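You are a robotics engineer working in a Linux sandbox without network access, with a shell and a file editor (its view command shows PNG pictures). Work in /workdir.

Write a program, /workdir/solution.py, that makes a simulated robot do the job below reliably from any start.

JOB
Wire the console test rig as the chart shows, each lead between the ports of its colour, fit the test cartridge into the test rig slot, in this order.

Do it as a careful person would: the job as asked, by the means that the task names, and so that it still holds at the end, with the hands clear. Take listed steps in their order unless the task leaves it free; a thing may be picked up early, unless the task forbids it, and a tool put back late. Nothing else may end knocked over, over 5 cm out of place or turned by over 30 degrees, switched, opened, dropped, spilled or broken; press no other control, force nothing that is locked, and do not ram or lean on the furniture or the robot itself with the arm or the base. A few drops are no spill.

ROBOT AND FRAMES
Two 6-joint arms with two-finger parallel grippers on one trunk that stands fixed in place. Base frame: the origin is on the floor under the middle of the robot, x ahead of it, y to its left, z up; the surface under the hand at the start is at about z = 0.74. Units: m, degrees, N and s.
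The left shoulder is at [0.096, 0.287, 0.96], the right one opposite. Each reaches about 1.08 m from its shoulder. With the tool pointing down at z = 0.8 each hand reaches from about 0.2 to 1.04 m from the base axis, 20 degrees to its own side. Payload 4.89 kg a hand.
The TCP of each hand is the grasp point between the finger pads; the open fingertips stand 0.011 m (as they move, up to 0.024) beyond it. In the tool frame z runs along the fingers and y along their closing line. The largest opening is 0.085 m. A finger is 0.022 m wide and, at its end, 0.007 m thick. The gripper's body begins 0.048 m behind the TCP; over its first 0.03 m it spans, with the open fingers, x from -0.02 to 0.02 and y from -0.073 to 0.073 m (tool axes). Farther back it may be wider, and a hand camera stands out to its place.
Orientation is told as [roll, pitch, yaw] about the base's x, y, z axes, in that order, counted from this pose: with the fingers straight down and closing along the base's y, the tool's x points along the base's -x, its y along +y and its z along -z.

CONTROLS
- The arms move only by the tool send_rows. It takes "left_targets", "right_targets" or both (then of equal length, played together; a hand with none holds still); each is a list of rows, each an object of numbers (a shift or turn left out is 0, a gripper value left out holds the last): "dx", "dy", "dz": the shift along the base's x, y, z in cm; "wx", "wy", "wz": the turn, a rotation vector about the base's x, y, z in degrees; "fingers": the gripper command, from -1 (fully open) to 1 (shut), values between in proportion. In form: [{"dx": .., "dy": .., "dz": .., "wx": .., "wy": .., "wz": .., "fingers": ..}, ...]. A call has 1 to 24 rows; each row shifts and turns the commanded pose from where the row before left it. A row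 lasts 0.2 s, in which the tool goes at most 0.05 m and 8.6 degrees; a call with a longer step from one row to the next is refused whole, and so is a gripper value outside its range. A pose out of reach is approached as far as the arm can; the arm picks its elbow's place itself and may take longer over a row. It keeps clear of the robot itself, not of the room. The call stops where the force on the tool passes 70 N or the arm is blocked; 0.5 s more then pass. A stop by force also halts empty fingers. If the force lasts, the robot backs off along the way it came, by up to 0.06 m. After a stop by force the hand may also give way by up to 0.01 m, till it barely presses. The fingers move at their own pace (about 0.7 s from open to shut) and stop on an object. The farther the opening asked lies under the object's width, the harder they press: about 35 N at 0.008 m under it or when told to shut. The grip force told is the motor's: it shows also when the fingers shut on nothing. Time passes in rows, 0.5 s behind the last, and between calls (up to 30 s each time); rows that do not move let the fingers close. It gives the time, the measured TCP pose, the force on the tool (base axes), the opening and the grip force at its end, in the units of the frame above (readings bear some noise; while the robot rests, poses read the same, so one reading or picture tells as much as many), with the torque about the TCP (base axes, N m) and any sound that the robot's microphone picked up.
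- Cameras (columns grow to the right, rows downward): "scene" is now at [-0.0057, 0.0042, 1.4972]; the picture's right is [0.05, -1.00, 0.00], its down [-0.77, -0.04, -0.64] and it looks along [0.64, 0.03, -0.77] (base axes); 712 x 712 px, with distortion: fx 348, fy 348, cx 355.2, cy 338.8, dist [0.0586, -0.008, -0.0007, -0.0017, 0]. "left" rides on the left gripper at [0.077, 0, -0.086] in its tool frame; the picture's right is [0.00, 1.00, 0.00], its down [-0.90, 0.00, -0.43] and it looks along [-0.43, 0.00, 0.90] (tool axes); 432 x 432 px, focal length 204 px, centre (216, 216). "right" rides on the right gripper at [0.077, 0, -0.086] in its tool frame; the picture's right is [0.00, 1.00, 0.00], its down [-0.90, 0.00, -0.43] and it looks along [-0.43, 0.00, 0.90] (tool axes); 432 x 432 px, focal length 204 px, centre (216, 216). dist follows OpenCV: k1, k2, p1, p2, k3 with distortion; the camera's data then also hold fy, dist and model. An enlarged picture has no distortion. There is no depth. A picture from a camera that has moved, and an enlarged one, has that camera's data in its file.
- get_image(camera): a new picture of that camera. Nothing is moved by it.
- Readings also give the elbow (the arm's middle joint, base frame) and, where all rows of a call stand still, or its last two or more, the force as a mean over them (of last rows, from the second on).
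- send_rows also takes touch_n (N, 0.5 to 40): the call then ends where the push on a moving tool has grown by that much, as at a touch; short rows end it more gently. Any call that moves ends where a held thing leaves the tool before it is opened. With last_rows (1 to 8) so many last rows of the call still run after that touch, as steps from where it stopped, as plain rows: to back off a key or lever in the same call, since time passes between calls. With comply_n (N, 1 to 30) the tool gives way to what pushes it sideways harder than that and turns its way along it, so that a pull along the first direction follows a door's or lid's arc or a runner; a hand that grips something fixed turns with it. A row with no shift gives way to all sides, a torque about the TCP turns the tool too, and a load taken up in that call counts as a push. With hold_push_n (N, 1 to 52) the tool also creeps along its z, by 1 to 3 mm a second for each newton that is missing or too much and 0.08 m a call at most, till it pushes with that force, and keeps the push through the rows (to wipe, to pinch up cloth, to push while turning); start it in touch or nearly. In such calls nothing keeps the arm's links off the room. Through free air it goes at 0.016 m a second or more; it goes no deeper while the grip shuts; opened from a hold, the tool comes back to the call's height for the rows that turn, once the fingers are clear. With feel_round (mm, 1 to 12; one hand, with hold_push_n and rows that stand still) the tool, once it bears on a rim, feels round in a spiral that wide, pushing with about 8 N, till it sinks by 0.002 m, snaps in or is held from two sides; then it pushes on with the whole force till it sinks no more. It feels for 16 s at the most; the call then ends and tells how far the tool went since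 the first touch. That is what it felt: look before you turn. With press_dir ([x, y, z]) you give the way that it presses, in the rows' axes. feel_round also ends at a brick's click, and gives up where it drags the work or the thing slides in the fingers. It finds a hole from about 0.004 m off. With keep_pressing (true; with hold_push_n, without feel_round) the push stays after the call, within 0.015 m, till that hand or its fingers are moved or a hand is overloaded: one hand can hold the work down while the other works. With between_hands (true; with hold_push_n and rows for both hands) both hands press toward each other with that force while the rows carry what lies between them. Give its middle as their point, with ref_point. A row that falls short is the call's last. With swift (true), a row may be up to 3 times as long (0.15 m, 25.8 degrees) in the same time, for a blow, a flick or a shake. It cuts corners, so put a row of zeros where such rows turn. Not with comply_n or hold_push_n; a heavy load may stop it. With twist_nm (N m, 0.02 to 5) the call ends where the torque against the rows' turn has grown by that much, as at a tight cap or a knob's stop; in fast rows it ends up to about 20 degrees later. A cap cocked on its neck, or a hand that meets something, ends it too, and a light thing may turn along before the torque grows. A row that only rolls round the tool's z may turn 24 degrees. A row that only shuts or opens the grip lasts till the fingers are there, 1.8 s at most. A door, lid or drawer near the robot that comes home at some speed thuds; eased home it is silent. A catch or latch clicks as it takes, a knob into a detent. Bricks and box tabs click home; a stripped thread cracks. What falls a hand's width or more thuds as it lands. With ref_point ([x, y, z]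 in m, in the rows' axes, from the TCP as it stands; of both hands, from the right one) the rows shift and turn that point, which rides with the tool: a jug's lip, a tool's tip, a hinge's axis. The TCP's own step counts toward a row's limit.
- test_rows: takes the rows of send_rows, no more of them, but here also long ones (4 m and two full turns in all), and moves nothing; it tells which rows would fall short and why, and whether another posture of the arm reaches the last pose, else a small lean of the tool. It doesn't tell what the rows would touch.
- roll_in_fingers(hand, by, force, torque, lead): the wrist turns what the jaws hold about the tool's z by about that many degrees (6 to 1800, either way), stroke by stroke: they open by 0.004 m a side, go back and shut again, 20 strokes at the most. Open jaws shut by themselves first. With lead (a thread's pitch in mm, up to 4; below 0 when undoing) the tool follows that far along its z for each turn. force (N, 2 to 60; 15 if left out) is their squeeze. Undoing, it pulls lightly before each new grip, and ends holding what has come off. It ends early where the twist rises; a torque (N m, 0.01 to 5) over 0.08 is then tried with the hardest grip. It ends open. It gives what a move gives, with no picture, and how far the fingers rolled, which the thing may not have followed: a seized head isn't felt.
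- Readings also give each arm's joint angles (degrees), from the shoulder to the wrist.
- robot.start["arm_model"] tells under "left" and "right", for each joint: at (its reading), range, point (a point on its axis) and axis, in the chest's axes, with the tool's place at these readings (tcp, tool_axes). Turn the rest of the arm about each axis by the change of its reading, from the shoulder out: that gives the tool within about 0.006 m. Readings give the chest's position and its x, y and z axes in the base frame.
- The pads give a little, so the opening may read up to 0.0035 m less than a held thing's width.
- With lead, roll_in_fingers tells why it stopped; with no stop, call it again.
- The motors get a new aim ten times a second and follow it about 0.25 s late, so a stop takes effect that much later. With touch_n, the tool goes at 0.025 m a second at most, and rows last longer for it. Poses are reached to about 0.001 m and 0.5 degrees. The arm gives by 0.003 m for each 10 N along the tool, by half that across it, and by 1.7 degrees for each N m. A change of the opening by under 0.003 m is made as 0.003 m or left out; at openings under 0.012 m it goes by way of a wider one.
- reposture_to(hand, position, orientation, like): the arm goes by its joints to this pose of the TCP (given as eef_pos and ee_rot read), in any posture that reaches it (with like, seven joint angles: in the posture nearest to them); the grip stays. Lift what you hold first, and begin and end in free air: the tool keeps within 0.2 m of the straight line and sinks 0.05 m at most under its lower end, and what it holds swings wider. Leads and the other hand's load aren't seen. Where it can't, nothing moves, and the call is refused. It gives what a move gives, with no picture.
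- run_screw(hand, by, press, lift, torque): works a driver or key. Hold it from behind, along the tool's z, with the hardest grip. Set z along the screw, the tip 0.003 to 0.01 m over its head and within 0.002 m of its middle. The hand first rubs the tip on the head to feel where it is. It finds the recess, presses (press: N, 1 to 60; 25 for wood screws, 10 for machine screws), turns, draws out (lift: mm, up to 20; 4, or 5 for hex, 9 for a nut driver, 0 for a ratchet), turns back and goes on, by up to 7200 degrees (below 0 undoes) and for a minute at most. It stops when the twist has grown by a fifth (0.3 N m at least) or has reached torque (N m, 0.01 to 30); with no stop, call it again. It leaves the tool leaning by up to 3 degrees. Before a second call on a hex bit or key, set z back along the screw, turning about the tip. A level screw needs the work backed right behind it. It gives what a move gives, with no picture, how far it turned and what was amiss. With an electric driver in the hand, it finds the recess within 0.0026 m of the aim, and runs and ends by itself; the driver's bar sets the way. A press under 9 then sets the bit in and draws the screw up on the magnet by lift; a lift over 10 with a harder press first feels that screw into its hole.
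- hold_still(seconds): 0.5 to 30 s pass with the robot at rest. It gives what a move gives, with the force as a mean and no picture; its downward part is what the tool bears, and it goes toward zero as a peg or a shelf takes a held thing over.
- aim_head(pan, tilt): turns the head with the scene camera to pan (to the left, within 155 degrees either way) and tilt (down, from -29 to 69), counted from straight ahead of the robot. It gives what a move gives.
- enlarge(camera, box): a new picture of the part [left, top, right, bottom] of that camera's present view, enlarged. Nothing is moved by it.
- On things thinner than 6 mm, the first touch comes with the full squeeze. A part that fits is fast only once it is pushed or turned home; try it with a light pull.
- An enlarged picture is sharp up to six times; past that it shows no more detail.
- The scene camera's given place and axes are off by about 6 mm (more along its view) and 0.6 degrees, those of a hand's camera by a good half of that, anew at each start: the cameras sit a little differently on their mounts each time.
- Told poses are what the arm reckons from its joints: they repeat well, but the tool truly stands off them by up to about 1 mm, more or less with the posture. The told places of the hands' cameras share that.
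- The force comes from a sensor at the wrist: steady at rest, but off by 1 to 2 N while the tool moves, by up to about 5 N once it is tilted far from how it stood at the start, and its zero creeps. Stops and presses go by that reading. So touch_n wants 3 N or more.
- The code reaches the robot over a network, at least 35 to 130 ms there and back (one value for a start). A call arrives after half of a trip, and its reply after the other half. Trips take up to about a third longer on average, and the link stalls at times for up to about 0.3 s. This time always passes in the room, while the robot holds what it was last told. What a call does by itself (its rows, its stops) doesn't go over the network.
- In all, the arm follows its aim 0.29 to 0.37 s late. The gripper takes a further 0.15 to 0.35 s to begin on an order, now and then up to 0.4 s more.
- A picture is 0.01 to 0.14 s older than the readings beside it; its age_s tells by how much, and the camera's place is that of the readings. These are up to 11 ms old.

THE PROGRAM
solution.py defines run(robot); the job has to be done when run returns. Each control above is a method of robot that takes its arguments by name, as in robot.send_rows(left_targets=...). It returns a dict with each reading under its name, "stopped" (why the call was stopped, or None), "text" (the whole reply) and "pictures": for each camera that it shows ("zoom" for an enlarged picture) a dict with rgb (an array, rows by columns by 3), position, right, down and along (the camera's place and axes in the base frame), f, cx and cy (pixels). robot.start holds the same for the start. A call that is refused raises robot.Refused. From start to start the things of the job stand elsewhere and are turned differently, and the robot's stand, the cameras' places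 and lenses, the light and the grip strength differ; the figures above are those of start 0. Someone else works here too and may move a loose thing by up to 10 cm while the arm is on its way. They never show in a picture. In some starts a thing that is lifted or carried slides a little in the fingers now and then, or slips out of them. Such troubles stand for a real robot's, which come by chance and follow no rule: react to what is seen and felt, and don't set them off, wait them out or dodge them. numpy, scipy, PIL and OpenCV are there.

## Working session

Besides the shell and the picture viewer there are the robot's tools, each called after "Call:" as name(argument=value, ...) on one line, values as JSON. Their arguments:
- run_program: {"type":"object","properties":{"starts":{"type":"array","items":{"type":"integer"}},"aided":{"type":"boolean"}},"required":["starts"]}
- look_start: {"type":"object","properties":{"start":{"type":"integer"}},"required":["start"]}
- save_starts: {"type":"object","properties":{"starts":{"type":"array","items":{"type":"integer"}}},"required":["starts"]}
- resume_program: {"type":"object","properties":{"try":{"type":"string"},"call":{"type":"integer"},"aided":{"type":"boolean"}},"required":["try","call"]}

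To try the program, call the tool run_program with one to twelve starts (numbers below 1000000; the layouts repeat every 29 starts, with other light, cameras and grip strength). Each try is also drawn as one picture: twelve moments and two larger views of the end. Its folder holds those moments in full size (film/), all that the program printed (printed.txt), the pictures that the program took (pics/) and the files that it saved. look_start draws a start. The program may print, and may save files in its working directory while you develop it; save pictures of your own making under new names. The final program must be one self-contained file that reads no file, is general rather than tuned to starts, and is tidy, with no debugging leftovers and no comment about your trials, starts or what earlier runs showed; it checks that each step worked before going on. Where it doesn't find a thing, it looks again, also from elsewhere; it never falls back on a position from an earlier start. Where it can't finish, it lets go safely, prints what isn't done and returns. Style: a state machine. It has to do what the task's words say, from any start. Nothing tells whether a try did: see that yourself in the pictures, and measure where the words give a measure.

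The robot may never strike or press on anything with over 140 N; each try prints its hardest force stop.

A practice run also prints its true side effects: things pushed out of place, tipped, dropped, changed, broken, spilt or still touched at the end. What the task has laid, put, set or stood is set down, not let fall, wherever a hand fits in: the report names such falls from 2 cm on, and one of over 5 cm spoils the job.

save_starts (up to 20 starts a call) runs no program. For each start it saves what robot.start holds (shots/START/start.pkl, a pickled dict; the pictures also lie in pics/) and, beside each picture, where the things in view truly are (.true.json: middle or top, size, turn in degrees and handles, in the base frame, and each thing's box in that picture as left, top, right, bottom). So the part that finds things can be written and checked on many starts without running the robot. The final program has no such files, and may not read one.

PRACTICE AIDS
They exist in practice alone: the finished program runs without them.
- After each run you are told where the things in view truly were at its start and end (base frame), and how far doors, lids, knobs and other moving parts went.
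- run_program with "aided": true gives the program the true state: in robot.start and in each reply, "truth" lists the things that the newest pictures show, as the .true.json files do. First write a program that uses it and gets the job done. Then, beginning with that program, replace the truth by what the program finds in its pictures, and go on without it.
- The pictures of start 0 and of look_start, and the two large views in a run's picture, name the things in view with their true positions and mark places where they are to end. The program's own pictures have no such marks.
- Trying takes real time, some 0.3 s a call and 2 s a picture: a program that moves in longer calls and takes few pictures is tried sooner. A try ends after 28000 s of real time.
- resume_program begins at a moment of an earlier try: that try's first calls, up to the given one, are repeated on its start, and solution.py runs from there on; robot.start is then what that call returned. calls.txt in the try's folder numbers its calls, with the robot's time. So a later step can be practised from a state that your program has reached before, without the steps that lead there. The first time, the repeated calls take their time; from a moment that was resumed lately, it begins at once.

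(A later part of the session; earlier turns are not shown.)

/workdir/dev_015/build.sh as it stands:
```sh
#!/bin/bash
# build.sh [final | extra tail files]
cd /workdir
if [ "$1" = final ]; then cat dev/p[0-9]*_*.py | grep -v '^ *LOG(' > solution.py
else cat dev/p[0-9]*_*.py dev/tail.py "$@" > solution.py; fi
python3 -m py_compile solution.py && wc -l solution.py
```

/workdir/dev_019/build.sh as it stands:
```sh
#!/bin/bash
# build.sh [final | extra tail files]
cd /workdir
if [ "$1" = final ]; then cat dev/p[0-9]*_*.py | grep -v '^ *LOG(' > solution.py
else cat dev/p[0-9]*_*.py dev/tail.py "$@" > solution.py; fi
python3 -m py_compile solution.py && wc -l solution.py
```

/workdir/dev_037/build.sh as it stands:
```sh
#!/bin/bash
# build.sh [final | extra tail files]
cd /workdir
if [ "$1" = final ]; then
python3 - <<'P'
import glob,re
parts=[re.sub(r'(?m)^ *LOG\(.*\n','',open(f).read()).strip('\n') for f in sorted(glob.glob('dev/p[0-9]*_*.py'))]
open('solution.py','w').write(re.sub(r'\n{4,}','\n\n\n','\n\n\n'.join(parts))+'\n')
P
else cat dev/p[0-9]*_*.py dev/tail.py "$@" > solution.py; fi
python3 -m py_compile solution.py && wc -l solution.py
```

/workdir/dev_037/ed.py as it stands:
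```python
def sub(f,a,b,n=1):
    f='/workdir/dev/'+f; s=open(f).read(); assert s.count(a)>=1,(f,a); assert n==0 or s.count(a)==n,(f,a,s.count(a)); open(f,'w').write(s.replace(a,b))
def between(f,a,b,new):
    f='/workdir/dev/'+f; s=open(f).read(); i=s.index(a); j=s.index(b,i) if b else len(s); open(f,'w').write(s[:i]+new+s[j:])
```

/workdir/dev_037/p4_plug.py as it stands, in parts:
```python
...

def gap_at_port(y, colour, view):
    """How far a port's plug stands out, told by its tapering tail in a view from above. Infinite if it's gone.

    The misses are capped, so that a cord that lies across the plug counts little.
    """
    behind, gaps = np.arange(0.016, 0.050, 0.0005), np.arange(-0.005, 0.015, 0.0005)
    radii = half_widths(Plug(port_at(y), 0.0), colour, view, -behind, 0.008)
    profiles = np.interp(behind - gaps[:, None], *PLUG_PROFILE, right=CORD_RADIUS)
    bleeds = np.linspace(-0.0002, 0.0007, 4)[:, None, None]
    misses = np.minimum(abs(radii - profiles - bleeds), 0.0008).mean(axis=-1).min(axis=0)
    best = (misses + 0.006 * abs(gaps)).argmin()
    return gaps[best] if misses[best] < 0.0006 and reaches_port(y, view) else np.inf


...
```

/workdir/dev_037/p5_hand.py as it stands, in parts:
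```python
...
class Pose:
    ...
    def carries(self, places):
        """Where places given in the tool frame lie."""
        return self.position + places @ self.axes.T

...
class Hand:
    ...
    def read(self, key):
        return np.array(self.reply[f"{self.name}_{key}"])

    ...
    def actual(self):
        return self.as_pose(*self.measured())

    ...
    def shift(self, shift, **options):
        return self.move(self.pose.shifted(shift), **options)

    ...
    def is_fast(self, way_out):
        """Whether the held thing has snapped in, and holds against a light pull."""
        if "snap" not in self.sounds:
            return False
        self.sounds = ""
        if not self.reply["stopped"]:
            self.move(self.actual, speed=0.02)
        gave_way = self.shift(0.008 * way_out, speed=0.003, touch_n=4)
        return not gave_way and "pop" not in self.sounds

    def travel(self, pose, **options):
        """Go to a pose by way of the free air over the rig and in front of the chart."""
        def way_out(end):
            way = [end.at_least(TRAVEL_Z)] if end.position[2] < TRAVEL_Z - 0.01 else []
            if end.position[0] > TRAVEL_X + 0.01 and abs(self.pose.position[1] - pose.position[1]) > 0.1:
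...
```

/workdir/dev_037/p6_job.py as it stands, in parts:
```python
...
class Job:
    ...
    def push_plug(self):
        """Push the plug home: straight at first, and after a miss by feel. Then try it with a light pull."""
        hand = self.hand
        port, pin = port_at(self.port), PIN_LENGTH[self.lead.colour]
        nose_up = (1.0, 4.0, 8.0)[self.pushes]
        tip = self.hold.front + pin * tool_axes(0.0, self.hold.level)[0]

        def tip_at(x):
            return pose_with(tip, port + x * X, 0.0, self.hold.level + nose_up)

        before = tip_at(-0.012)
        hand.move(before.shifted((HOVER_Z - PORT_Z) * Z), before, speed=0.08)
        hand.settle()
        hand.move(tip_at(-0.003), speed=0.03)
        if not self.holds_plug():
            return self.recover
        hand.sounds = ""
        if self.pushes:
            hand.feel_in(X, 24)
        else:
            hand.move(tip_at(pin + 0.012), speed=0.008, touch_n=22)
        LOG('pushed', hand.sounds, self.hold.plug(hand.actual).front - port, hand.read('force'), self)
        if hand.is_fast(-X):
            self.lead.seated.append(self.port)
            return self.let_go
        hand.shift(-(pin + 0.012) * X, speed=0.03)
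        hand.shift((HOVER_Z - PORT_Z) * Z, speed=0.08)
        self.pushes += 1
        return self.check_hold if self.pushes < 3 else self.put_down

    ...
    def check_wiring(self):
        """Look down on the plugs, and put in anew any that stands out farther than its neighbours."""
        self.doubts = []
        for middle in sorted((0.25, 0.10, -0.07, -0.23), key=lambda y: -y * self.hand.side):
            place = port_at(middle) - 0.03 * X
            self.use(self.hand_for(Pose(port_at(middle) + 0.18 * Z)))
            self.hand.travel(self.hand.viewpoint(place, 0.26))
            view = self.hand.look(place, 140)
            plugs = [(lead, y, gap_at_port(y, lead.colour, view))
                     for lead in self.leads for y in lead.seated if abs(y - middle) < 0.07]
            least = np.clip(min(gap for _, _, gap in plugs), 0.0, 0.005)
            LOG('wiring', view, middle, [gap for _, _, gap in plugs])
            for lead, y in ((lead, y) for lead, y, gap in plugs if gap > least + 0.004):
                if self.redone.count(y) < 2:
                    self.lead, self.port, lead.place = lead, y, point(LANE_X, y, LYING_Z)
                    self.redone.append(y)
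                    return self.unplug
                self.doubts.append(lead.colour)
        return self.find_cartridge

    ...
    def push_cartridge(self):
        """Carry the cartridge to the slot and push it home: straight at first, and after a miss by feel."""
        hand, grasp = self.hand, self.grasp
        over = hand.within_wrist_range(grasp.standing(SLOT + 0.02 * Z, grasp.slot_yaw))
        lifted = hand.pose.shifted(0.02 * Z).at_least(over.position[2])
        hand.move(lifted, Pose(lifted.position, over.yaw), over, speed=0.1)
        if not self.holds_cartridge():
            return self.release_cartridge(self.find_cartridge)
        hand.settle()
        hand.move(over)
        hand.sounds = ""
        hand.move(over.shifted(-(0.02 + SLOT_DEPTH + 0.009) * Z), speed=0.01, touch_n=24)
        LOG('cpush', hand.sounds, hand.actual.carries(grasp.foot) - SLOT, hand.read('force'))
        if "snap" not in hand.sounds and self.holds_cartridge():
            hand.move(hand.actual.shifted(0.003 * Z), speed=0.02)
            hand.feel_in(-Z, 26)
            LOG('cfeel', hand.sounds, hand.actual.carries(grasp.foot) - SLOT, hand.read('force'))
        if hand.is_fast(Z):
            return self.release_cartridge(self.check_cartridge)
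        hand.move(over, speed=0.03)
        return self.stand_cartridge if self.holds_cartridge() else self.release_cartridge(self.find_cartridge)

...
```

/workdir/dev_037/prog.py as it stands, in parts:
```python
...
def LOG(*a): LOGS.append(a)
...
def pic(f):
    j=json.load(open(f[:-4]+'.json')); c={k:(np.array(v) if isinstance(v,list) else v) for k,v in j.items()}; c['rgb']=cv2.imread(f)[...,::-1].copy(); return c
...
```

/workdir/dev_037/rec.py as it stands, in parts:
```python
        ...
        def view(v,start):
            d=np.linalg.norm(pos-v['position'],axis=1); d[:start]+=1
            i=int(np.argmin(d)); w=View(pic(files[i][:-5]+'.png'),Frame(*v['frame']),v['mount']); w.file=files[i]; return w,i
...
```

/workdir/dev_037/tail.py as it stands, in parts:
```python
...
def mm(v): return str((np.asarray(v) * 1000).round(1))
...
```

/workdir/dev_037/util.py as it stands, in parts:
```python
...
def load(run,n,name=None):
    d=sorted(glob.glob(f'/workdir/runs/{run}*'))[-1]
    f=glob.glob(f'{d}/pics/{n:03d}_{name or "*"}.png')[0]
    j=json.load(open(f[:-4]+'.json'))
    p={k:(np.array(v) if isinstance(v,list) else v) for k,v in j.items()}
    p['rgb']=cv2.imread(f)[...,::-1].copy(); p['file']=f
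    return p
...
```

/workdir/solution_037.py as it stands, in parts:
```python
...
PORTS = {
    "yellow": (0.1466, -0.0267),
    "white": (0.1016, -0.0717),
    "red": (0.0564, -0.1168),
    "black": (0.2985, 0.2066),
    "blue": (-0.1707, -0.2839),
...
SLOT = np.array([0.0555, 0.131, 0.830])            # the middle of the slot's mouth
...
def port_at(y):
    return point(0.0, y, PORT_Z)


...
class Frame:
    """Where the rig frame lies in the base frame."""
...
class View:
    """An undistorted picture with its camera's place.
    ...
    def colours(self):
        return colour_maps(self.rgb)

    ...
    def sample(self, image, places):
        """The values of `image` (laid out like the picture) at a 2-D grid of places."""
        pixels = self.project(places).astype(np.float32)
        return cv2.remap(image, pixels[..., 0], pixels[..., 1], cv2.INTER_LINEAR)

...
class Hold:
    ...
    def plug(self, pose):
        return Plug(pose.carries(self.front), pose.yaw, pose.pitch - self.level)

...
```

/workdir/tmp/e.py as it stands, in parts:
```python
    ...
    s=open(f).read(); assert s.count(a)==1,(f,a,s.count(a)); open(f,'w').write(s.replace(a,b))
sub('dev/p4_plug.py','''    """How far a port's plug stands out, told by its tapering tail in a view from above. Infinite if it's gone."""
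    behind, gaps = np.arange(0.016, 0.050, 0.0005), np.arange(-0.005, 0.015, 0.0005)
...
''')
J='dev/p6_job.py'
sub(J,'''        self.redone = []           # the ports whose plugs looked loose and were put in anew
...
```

Call:
resume_program(try="039_start725", call=332, aided=true)

```text
start 725: the program ran to its end; ended at 605 s after 13 calls; force stops 0; side effects: none; picture: runs/042_start725/film.png
truly, at the start (base frame, m): patch lead middle [0.655, 0.533, 0.743]; power plug middle [0.749, 0.554, 0.746], turned -90.0 degrees; power plug middle [0.749, 0.512, 0.746], turned -90.0 degrees; patch lead middle [0.656, 0.601, 0.743]; phono plug middle [0.748, 0.622, 0.746], turned -90.0 degrees; phono plug middle [0.748, 0.58, 0.746], turned -90.0 degrees; patch lead middle [0.795, 0.581, 0.746]; phono plug middle [0.848, 0.573, 0.746], turned -125.0 degrees; phono plug middle [0.824, 0.539, 0.746], turned -125.0 degrees; patch lead middle [0.583, -0.475, 0.743]; phono plug middle [0.659, -0.417, 0.746], turned -65.0 degrees; phono plug middle [0.677, -0.455, 0.746], turned -65.0 degrees; patch lead middle [0.756, -0.552, 0.743]; monitor plug middle [0.84, -0.502, 0.746], turned -72.0 degrees; monitor plug middle [0.854, -0.542, 0.746], turned -72.0 degrees; test cartridge middle [0.818, 0.417, 0.785], turned -1.0 degrees
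truly, at the end (base frame, m): patch lead middle [0.685, 0.278, 0.762]; power plug middle [0.774, 0.323, 0.783], turned -92.0 degrees; power plug middle [0.773, 0.231, 0.783], turned -90.0 degrees; patch lead middle [0.719, 0.007, 0.764]; phono plug middle [0.769, -0.092, 0.784], turned -91.0 degrees; phono plug middle [0.771, 0.081, 0.784], turned -92.0 degrees; patch lead middle [0.728, 0.076, 0.785]; phono plug middle [0.772, 0.17, 0.784], turned -87.0 degrees; phono plug middle [0.77, -0.001, 0.784], turned 87.0 degrees; patch lead middle [0.7, 0.04, 0.795]; phono plug middle [0.769, -0.047, 0.783], turned -90.0 degrees; phono plug middle [0.771, 0.126, 0.783], turned -93.0 degrees; patch lead middle [0.679, -0.196, 0.779]; monitor plug middle [0.769, -0.259, 0.784], turned -91.0 degrees; monitor plug middle [0.771, -0.146, 0.784], turned 90.0 degrees; test cartridge middle [0.819, 0.417, 0.785], turned -1.0 degrees
start [0.7665, 0.3221, 0.8021] [0.1, -11.0, -0.7] [-0.6, -0.4, -3.0] [0.03, -0.03, -0.02] 0.0121  stopped in row 4 (left hand): the force on the tool changed  [0.772, 0.323, 0.782] -92.0 95
push 15 [0.7683, 0.3221, 0.8024] [0.1, -10.5, -0.7] [-1.9, 0.3, -1.2] [-0.01, 0.04, -0.01] 0.0121  stopped in row 6 (left hand): the force on the tool changed  [0.774, 0.323, 0.782] -92.0 95
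open [0.7684, 0.3231, 0.8031] [0.1, -11.0, -0.7] [-0.2, 0.5, -1.9] [-0.03, -0.06, -0.02] 0.0167   [0.774, 0.323, 0.783] -92.0 94
shut [0.768, 0.3226, 0.8032] [0.0, -11.0, -0.8] [-0.6, -2.6, -1.7] [0.0, -0.02, -0.04] 0.0124   [0.774, 0.323, 0.783] -92.0 94
push 15 [0.7683, 0.3224, 0.8033] [0.1, -10.6, -0.8] [-1.7, -0.5, -1.4] [0.04, -0.02, 0.0] 0.0121  stopped in row 5 (left hand): the force on the tool changed  [0.774, 0.323, 0.783] -92.0 94
open [0.7682, 0.3224, 0.8034] [0.2, -11.0, -0.8] [-0.5, 0.3, -1.6] [0.0, -0.11, 0.0] 0.0239   [0.774, 0.323, 0.783] -92.0 94
up [0.7572, 0.3227, 0.8626] [0.2, -11.1, -0.8] [-0.7, 0.5, -1.4] [-0.03, -0.13, -0.01] 0.0239   [0.774, 0.323, 0.783] -92.0 94
```

```bash
cd /workdir && cp solution_037.py solution.py && python3 - <<'P'
exec(open('dev/ed.py').read())
sub('p5_hand.py','''        return not gave_way and "pop" not in self.sounds
''','''        return not gave_way and "pop" not in self.sounds

    def press_home(self, way):
        """Press a thing that is fast fully home, for the light pull may have eased it out a little."""
        self.shift(0.014 * way, speed=0.008, touch_n=15)
''')
sub('p6_job.py','''        if hand.is_fast(-X):
''','''        if hand.is_fast(-X):
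            hand.press_home(X)
            LOG('pressed', mm(self.hold.plug(hand.actual).front - port), hand.read('force'), hand.sounds)
''')
sub('p6_job.py','''        if hand.is_fast(Z):
''','''        if hand.is_fast(Z):
            hand.press_home(-Z)
            LOG('cpressed', mm(hand.actual.carries(grasp.foot) - SLOT), hand.read('force'), hand.sounds)
''')
sub('p4_plug.py','''def gap_at_port(''','''def shows_pin(y, view):
    """Whether a view from above shows a bare pin at a port: a patch of gold that is no part of the yellow lead."""
    ahead, left = np.mgrid[-20:13, -16:17][..., None] * 0.0005
    gold = view.sample(view.colours["yellow"], port_at(y) + ahead * X + left * Y)
    return gold.sum() > 16 and np.r_[gold[0], gold[:, 0], gold[:, -1]].max() < 0.3


def gap_at_port(''')
sub('p6_job.py','''for lead, y, gap in plugs if gap > least + 0.004):''','''for lead, y, gap in plugs if gap > least + 0.004 or shows_pin(y, view)):''')
sub('p6_job.py','''"""Look down on the plugs, and put in anew any that stands out farther than its neighbours."""''','''"""Look down on the plugs, and put in anew any that stands out or shows its pin."""''')
P
cat > dev/wtest9.py <<'P'
exec(open('/workdir/dev/prog.py').read())
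W=pickle.load(open('/workdir/tmp/wset_old.pkl','rb'))+pickle.load(open('/workdir/tmp/wset_new.pkl','rb'))
n=0
for f,o,yaw,m,mid in W:
    v=View(pic(f),Frame(o,yaw),m)
    if v.position[0]>0.0 or abs(v.position[1]-mid)>0.02: continue
    for col,ys in PORTS.items():
        for y in ys:
            if abs(y-mid)<0.07:
                n+=1
                if shows_pin(y,v): print(f,col,y)
print(n)
P
python3 dev/wtest9.py; dev/build.sh
```

```text
/workdir/runs/036_start686/pics/289_zoom.png black 0.2985
/workdir/runs/039_start725/pics/380_zoom.png black 0.2985
1195
1866 solution.py
```

```bash
cd /workdir; ls; cat dev/build.sh; wc -l dev/p*.py; md5sum solution_037.py solution.py
```

```text
__pycache__
dev
dev_015
dev_019
dev_022
dev_027
dev_033
dev_037
pics
runs
shots
solution.py
solution_021.py
solution_027.py
solution_037.py
start0
tmp
#!/bin/bash
# build.sh [final | extra tail files]
cd /workdir
if [ "$1" = final ]; then
python3 - <<'P'
import glob,re
parts=[re.sub(r'(?m)^ *LOG\(.*\n','',open(f).read()).strip('\n') for f in sorted(glob.glob('dev/p[0-9]*_*.py'))]
open('solution.py','w').write(re.sub(r'\n{4,}','\n\n\n','\n\n\n'.join(parts))+'\n')
P
else cat dev/p[0-9]*_*.py dev/tail.py "$@" > solution.py; fi
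python3 -m py_compile solution.py && wc -l solution.py
  189 dev/p1_head.py
   44 dev/p2_colour.py
   96 dev/p3_rig.py
  282 dev/p4_plug.py
   74 dev/p4_z_cartridge.py
  263 dev/p5_hand.py
   85 dev/p5_z_grasp.py
  757 dev/p6_job.py
   21 dev/prog.py
 1811 total
39151f48715f3de332dc8edef8524413  solution_037.py
24b1e67f338a5d602220c8e4a6ae7121  solution.py
```

```bash
cd /workdir; for f in dev/p*.py; do diff -u dev_037/$(basename $f) $f; done
```

```text
--- dev_037/p4_plug.py	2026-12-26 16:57:58.166401503 +0000
+++ dev/p4_plug.py	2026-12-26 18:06:48.146484997 +0000
@@ -151,6 +151,13 @@
     return np.median(np.linalg.norm(body - board, axis=1) / np.linalg.norm(body + board, axis=1)) > 0.1
 
 
+def shows_pin(y, view):
+    """Whether a view from above shows a bare pin at a port: a patch of gold that is no part of the yellow lead."""
+    ahead, left = np.mgrid[-20:13, -16:17][..., None] * 0.0005
+    gold = view.sample(view.colours["yellow"], port_at(y) + ahead * X + left * Y)
+    return gold.sum() > 16 and np.r_[gold[0], gold[:, 0], gold[:, -1]].max() < 0.3
+
+
 def gap_at_port(y, colour, view):
     """How far a port's plug stands out, told by its tapering tail in a view from above. Infinite if it's gone.
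 
--- dev_037/p5_hand.py	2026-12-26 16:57:58.166324223 +0000
+++ dev/p5_hand.py	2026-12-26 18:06:48.145850537 +0000
@@ -215,6 +215,10 @@
         gave_way = self.shift(0.008 * way_out, speed=0.003, touch_n=4)
         return not gave_way and "pop" not in self.sounds
 
+    def press_home(self, way):
+        """Press a thing that is fast fully home, for the light pull may have eased it out a little."""
+        self.shift(0.014 * way, speed=0.008, touch_n=15)
+
     def travel(self, pose, **options):
         """Go to a pose by way of the free air over the rig and in front of the chart."""
         def way_out(end):
--- dev_037/p6_job.py	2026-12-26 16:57:58.166281983 +0000
+++ dev/p6_job.py	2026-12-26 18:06:48.146677467 +0000
@@ -549,6 +549,8 @@
             hand.move(tip_at(pin + 0.012), speed=0.008, touch_n=22)
         LOG('pushed', hand.sounds, self.hold.plug(hand.actual).front - port, hand.read('force'), self)
         if hand.is_fast(-X):
+            hand.press_home(X)
+            LOG('pressed', mm(self.hold.plug(hand.actual).front - port), hand.read('force'), hand.sounds)
             self.lead.seated.append(self.port)
             return self.let_go
         hand.shift(-(pin + 0.012) * X, speed=0.03)
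@@ -577,7 +579,7 @@
         return self.raise_plug if lead.seated else self.lay_lead
 
     def check_wiring(self):
-        """Look down on the plugs, and put in anew any that stands out farther than its neighbours."""
+        """Look down on the plugs, and put in anew any that stands out or shows its pin."""
         self.doubts = []
         for middle in sorted((0.25, 0.10, -0.07, -0.23), key=lambda y: -y * self.hand.side):
             place = port_at(middle) - 0.03 * X
@@ -588,7 +590,7 @@
                      for lead in self.leads for y in lead.seated if abs(y - middle) < 0.07]
             least = np.clip(min(gap for _, _, gap in plugs), 0.0, 0.005)
             LOG('wiring', view, middle, [gap for _, _, gap in plugs])
-            for lead, y in ((lead, y) for lead, y, gap in plugs if gap > least + 0.004):
+            for lead, y in ((lead, y) for lead, y, gap in plugs if gap > least + 0.004 or shows_pin(y, view)):
                 if self.redone.count(y) < 2:
                     self.lead, self.port, lead.place = lead, y, point(LANE_X, y, LYING_Z)
                     self.redone.append(y)
@@ -718,6 +720,8 @@
             hand.feel_in(-Z, 26)
             LOG('cfeel', hand.sounds, hand.actual.carries(grasp.foot) - SLOT, hand.read('force'))
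         if hand.is_fast(Z):
+            hand.press_home(-Z)
+            LOG('cpressed', mm(hand.actual.carries(grasp.foot) - SLOT), hand.read('force'), hand.sounds)
             return self.release_cartridge(self.check_cartridge)
         hand.move(over, speed=0.03)
         return self.stand_cartridge if self.holds_cartridge() else self.release_cartridge(self.find_cartridge)
```

```bash
cd /workdir; cat dev/p1_head.py dev/p2_colour.py dev/p3_rig.py
```

```text
"""Wire the console test rig, then fit the test cartridge.

The program is a state machine (class Job). It finds the rig by its coloured ports,
calibrates each hand's camera on them, plugs in the five leads one plug at a time,
inspects the wiring and fits the cartridge with its label to the front.

Unless a name says otherwise, places are in the rig frame: x runs into the rig from
the plane of its ports, y along the row of ports to the left, z up from the floor.
Lengths are in metres, angles in degrees, forces in newtons.
"""
from dataclasses import dataclass, field
from functools import cache, cached_property
from itertools import combinations, product

import cv2
import numpy as np
from scipy.optimize import least_squares, minimize
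from scipy.spatial.transform import Rotation

# ------------------------------------------------------------------ the rig and its parts

BENCH_Z = 0.740
BOARD_Z = 0.754
PORT_Z = 0.784
PORT_RADIUS = 0.0105
# The two ports (left, right) that the chart joins with the lead of each colour.
PORTS = {
    "yellow": (0.1466, -0.0267),
    "white": (0.1016, -0.0717),
    "red": (0.0564, -0.1168),
    "black": (0.2985, 0.2066),
    "blue": (-0.1707, -0.2839),
}
PIN_LENGTH = {"yellow": 0.009, "white": 0.009, "red": 0.009, "black": 0.010, "blue": 0.014}
BODY_LENGTH = {"yellow": 0.0365, "white": 0.0372, "red": 0.0361, "black": 0.0346, "blue": 0.0366}
PLUG_LENGTH = 0.036
PLUG_RADIUS = 0.006
CORD_RADIUS = 0.0021
# A plug's radius (second row) at distances behind its front face (first row).
PLUG_PROFILE = ((0.0, 0.020, 0.027, 0.0271, 0.036), (0.006, 0.006, 0.0045, 0.004, 0.0032))
LYING_Z = BENCH_Z + PLUG_RADIUS
GRIP_BEHIND = 0.016        # the fingers' middle stands this far behind a plug's front face
RIM_POINTS = 10
SLOT = np.array([0.0555, 0.131, 0.830])            # the middle of the slot's mouth
SLOT_DEPTH = 0.014
CARTRIDGE_SIZE = np.array([0.012, 0.070, 0.062])   # its thickness, width and height
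# Boxes as (lowest corner, highest corner).
BENCH = ((-1.0, -1.0, 0.0), (1.0, 1.0, BENCH_Z))
BOARD = ((-0.015, -0.431, BENCH_Z), (0.113, 0.435, BOARD_Z))
SUPPLY = ((0.0, 0.260, BOARD_Z), (0.100, 0.336, 0.820))
CONSOLE = ((0.0, 0.030, BOARD_Z), (0.115, 0.233, 0.816))
SCALER = ((0.0, -0.200, BOARD_Z), (0.115, 0.000, 0.816))
MONITOR = ((0.0, -0.390, BOARD_Z), (0.100, -0.225, 0.888))
COLLAR = ((0.042, 0.089, 0.816), (0.069, 0.173, 0.830))
CHART = ((0.190, -0.210, BENCH_Z), (0.300, 0.210, 1.010))
HOLDER = ((0.009, 0.382, BOARD_Z), (0.051, 0.405, 0.765))
STORED_CARTRIDGE = ((-0.006, 0.386, BOARD_Z), (0.066, 0.401, 0.817))
SEATED_PLUGS = {y: ((-0.045, y - 0.007, 0.765), (0.0, y + 0.007, 0.791)) for ys in PORTS.values() for y in ys}
BARE_RIG = (BOARD, SUPPLY, CONSOLE, SCALER, MONITOR, COLLAR, HOLDER, CHART)
RIG = (*BARE_RIG, STORED_CARTRIDGE)
WIRED_RIG = (*BARE_RIG, *SEATED_PLUGS.values(), BENCH)

# ------------------------------------------------------------------ the robot

MAX_OPENING = 0.085
WIDE_OPENING = 0.024       # at which the fingers pass a plug with room to spare
NARROW_OPENING = 0.017     # at which they just pass it
FINGERTIP = 0.024          # how far the nearly shut fingertips stand beyond the TCP
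FINGER_WIDTH = 0.022
FINGER_THICKNESS = 0.007
FINGER_LINK = 0.057        # the fingers swing on links this long, so their tips draw back as they open
# The gripper's body, its camera and the wrist, as boxes in the tool frame.
TOOL_BODY = (((-0.020, -0.070, -0.095), (0.020, 0.070, -0.045)),
             ((-0.055, -0.045, -0.160), (0.040, 0.045, -0.080)),
             ((0.060, -0.022, -0.120), (0.101, 0.022, -0.082)),
             ((-0.060, -0.060, -0.300), (0.060, 0.060, -0.160)))
ROW_TIME = 0.2
TRAVEL_X = 0.125           # this far in, the gripper passes in front of the chart
TRAVEL_Z = 0.94            # at this height the gripper passes over the rig
POINTING_DOWN = np.diag([-1.0, 1.0, -1.0])
X, Y, Z = np.eye(3)


# ------------------------------------------------------------------ geometry

def turn(yaw=0.0, pitch=0.0):
    """The rotation that raises the x axis by pitch, then swings it left by yaw."""
    return Rotation.from_euler("yz", [-pitch, yaw], degrees=True).as_matrix()


def tool_axes(yaw, pitch):
    """The axes of a tool whose fingers lean forward from straight down by pitch."""
    return turn(yaw, pitch) @ POINTING_DOWN


def wrap(angle):
    return (angle + 180.0) % 360.0 - 180.0


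def unit(vector):
    return vector / np.linalg.norm(vector)


def point(x, y, z):
    return np.array([x, y, z], float)


def port_at(y):
    return point(0.0, y, PORT_Z)


def open_place(place):
    """The nearest place on the bench over which a hand can stand clear of the chart and the wall."""
    x, y = np.clip(place[:2], (-0.25, -0.62), (0.22, 0.62))
    if x > CHART[0][0] - 0.14:
        y = np.copysign(max(abs(y), CHART[1][1] + 0.11), y)
    return point(x, y, BENCH_Z)


def box_points(box, count=2):
    """A lattice of places that fills a box; its corners if the count is two."""
    return np.stack(np.meshgrid(*np.linspace(*box, count).T), axis=-1).reshape(-1, 3)


class Frame:
    """Where the rig frame lies in the base frame."""

    def __init__(self, origin=(0.0, 0.0, 0.0), yaw=0.0):
        self.origin, self.yaw, self.axes = np.array(origin, float), yaw, turn(yaw)

    def to_base(self, places):
        return self.origin + places @ self.axes.T

    def to_rig(self, places):
        return (places - self.origin) @ self.axes

    def then(self, other):
        """The frame that lies at `other` within this one."""
        return Frame(self.to_base(other.origin), self.yaw + other.yaw)


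class View:
    """An undistorted picture with its camera's place.

    `mount` (shift and rotation vector, in the camera's axes) corrects the told place.
    """

    def __init__(self, picture, frame, mount=np.zeros(6)):
        told = np.column_stack([picture[k] for k in ("right", "down", "along")])
        self.picture = picture
        self.rgb = picture["rgb"]
        self.f = picture["f"]
        self.centre = np.array([picture["cx"], picture["cy"]]) - 0.5
        self.position = frame.to_rig(picture["position"] + told @ mount[:3])
        self.axes = frame.axes.T @ told @ Rotation.from_rotvec(mount[3:]).as_matrix()

    @cached_property
    def colours(self):
        return colour_maps(self.rgb)

    def project(self, places):
        local = (np.asarray(places) - self.position) @ self.axes
        return self.centre + self.f * local[..., :2] / np.maximum(local[..., 2:], 1e-3)

    def ray(self, pixel):
        return unit(self.axes @ np.append((pixel - self.centre) / self.f, 1.0))

    def at_height(self, pixel, z):
        ray = self.ray(pixel)
        return self.position + ray * (z - self.position[2]) / ray[2]

    def shows(self, places, border=0):
        pixels = self.project(places)
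        return np.all((pixels >= border) & (pixels <= len(self.rgb) - 1 - border), axis=-1)

    def sample(self, image, places):
        """The values of `image` (laid out like the picture) at a 2-D grid of places."""
        pixels = self.project(places).astype(np.float32)
        return cv2.remap(image, pixels[..., 0], pixels[..., 1], cv2.INTER_LINEAR)

    def covered_by(self, boxes):
        """A mask of the pixels that the boxes cover."""
        mask = np.zeros(self.rgb.shape[:2], np.uint8)
        for box in boxes:
            pixels = np.clip(self.project(box_points(box)), -1e5, 1e5).round().astype(np.int32)
            cv2.fillConvexPoly(mask, cv2.convexHull(pixels), 1)
        return mask.astype(bool)



# ------------------------------------------------------------------ colours

def ramp(values, zero, one):
    return np.clip((values - zero) / (one - zero), 0.0, 1.0)


def colour_maps(rgb):
    """How much each pixel is of each colour, from 0 to 1. Gold counts as yellow."""
    red, green, blue = cv2.GaussianBlur(rgb.astype(np.float32), (0, 0), 0.7).transpose(2, 0, 1)
    total = red + green + blue + 10
    greenish, bluish = (green - red) / total, (blue - green) / total
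    is_red = ramp(greenish - 0.5 * np.minimum(bluish, 0), -0.10, -0.22)
    is_yellow = ramp(bluish + 0.6 * np.maximum(greenish, 0), -0.09, -0.17)
    is_blue = ramp(bluish, 0.09, 0.17)
    plain = (1 - is_blue) * (1 - is_yellow)

    # The green bench, white and black are told apart by comparison with the bench nearby.
    weight = plain * ramp(greenish, 0.10, 0.16)

    def against_bench(values, usual):
        return values * cv2.blur(weight + 1e-3, (81, 81)) / cv2.blur(weight * values + 1e-3 * usual, (81, 81))

    is_green = ramp(against_bench(greenish, 0.24) + against_bench(green - red, 50.0), 0.75, 1.25)
    is_light = ramp(against_bench(green, 90.0), 0.95, 1.25)
    grey = plain * (1 - is_green) * (1 - is_red)
    purple = (ramp(bluish - 1.8 * greenish, 0.06, 0.12) * ramp(bluish + greenish, -0.04, 0.02)
              * ramp(greenish, 0.09, 0.05))
    return {"bench": plain * is_green, "grey": grey, "white": grey * is_light, "black": grey * (1 - is_light),
            "red": plain * is_red, "yellow": is_yellow * (1 - is_red),
            "blue": is_blue * ramp(greenish, -0.03, 0.04), "purple": purple}


def disc(diameter):
    return cv2.getStructuringElement(cv2.MORPH_ELLIPSE, (diameter, diameter))


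def largest_patch(mask):
    """The (column, row) of each cell in the largest patch of a mask; none if it has only specks."""
    mask = cv2.morphologyEx(mask.astype(np.uint8), cv2.MORPH_OPEN, np.ones((3, 3), np.uint8))
    _, labels, stats, _ = cv2.connectedComponentsWithStats(mask)
    return np.argwhere(labels.T == 1 + np.argmax(np.r_[stats[1:, cv2.CC_STAT_AREA], 0]))


# ------------------------------------------------------------------ finding the rig

def find_rig(view):
    """The rig's frame within the view's frame, from its coloured ports, or None."""
    matches = []
    for colour in ("yellow", "red", "blue"):
        _, _, stats, centres = cv2.connectedComponentsWithStats((view.colours[colour] > 0.5).astype(np.uint8))
        for (_, _, _, _, area), centre in zip(stats[1:], centres[1:]):
            if view.ray(centre)[2] > -0.1:
                continue
            place = view.at_height(centre, PORT_Z)
            full = np.pi * (view.f * PORT_RADIUS / np.linalg.norm(place - view.position)) ** 2
            if 0.2 * full < area < 2.0 * full:
                matches += [(y, place[:2]) for y in PORTS[colour]]
    ys = np.array([y for y, _ in matches])
    places = np.array([place for _, place in matches])
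    best, most = None, 3
    for i, j in combinations(range(len(ys)), 2):
        if abs(ys[i] - ys[j]) < 0.08:
            continue
        row = (places[i] - places[j]) / (ys[i] - ys[j])
        if abs(np.linalg.norm(row) - 1) > 0.08 or row[1] < 0.7:
            continue
        agree = np.linalg.norm(places[i] + np.outer(ys - ys[i], row) - places, axis=1) < 0.008
        if len(set(ys[agree])) > most:
            best, most = agree, len(set(ys[agree]))
    if best is None:
        return None
    row, origin = np.polyfit(ys[best], places[best], 1)
    return Frame((*origin, 0.0), np.degrees(np.arctan2(-row[0], row[1])))


def find_port(view, y):
    """The pixel at the middle of a port, found by its point symmetry, or None."""
    step, half = 0.00025, 90
    across, up = np.meshgrid(*[np.arange(-half, half + 1) * step] * 2)
    grid = port_at(y) + across[..., None] * Y + up[..., None] * Z
    if not view.shows(port_at(y) + 0.014 * np.array([Y, -Y, Z, -Z])).all():
        return None
    patch = cv2.GaussianBlur(view.sample(view.rgb, grid).astype(np.float32), (0, 0), 1.5)
    disc = np.hypot(*np.mgrid[-48:49, -48:49]) <= 48

    def asymmetry(shift):
        part = cv2.getRectSubPix(patch, disc.shape, (half + shift[0], half + shift[1]))
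        spread = part[disc].var(axis=0).sum() + 1.0
        return ((part - part[::-1, ::-1])[disc] ** 2).sum(axis=1).mean() / (2 * spread)

    start = np.array(min(((i, j) for i in range(-32, 33, 4) for j in range(-32, 33, 4)), key=asymmetry), float)
    found = minimize(asymmetry, start, method="Nelder-Mead",
                     options={"xatol": 0.05, "initial_simplex": start + [[0, 0], [2, 0], [0, 2]]})
    if found.fun > 0.12:
        return None
    return view.project(port_at(y) + step * (found.x[0] * Y + found.x[1] * Z))


def adjust(frame, sightings):
    """The rig frame and camera mount that best explain (picture, port y, pixel) sightings.

    Also gives each sighting's miss at the port.
    """
    def solved(values):
        return frame.then(Frame(values[:3], np.degrees(values[3]))), values[4:]

    def misses(values):
        result = []
        for picture, y, pixel in sightings:
            view = View(picture, *solved(values))
            distance = np.linalg.norm(port_at(y) - view.position)
            result.append((view.project(port_at(y)) - pixel) * distance / view.f)
        return np.array(result)

    spread = np.array([0.05, 0.05, 0.001, 0.05] + [0.003] * 3 + [0.006] * 3)
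    fit = least_squares(lambda v: np.r_[misses(v).ravel() / 0.0003, v / spread],
                        np.zeros(10), loss="soft_l1", x_scale=0.001)
    return *solved(fit.x), np.linalg.norm(misses(fit.x), axis=1)



def find_slot(view, leeway):
    """The rig's frame within the view's frame, from the slot's dark collar seen from above, or None.

    The collar may lie off its place by the leeway; the larger that is, the rougher the result.
    """
    step, size = 0.00025, np.ptp(COLLAR, axis=0)[:2]
    back, left = (np.arange(-half, half, step) for half in size / 2 + leeway)
    plan = view.sample(np.ascontiguousarray(view.rgb[..., 0]), SLOT + left[:, None, None] * Y + back[:, None] * X)
    _, dark = cv2.threshold(plan, 0, 1, cv2.THRESH_BINARY_INV + cv2.THRESH_OTSU)
    dark = cv2.morphologyEx(dark, cv2.MORPH_OPEN, disc(3))
    for outline in cv2.findContours(dark, cv2.RETR_LIST, cv2.CHAIN_APPROX_NONE)[0]:
        corners = cv2.boxPoints(cv2.minAreaRect(outline)) * step + (back[0], left[0])
        short, long = sorted(np.diff(corners[:3], axis=0), key=np.linalg.norm)
        LOG('collar', np.linalg.norm([short, long], axis=1))
        if abs(np.linalg.norm([short, long], axis=1) - size).max() < 0.0015 + 0.06 * leeway:
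            yaw = -np.degrees(np.arctan(long[0] / long[1]))
            return Frame(SLOT + np.append(corners.mean(axis=0), 0.0) - turn(yaw) @ SLOT, yaw)
    return None
```

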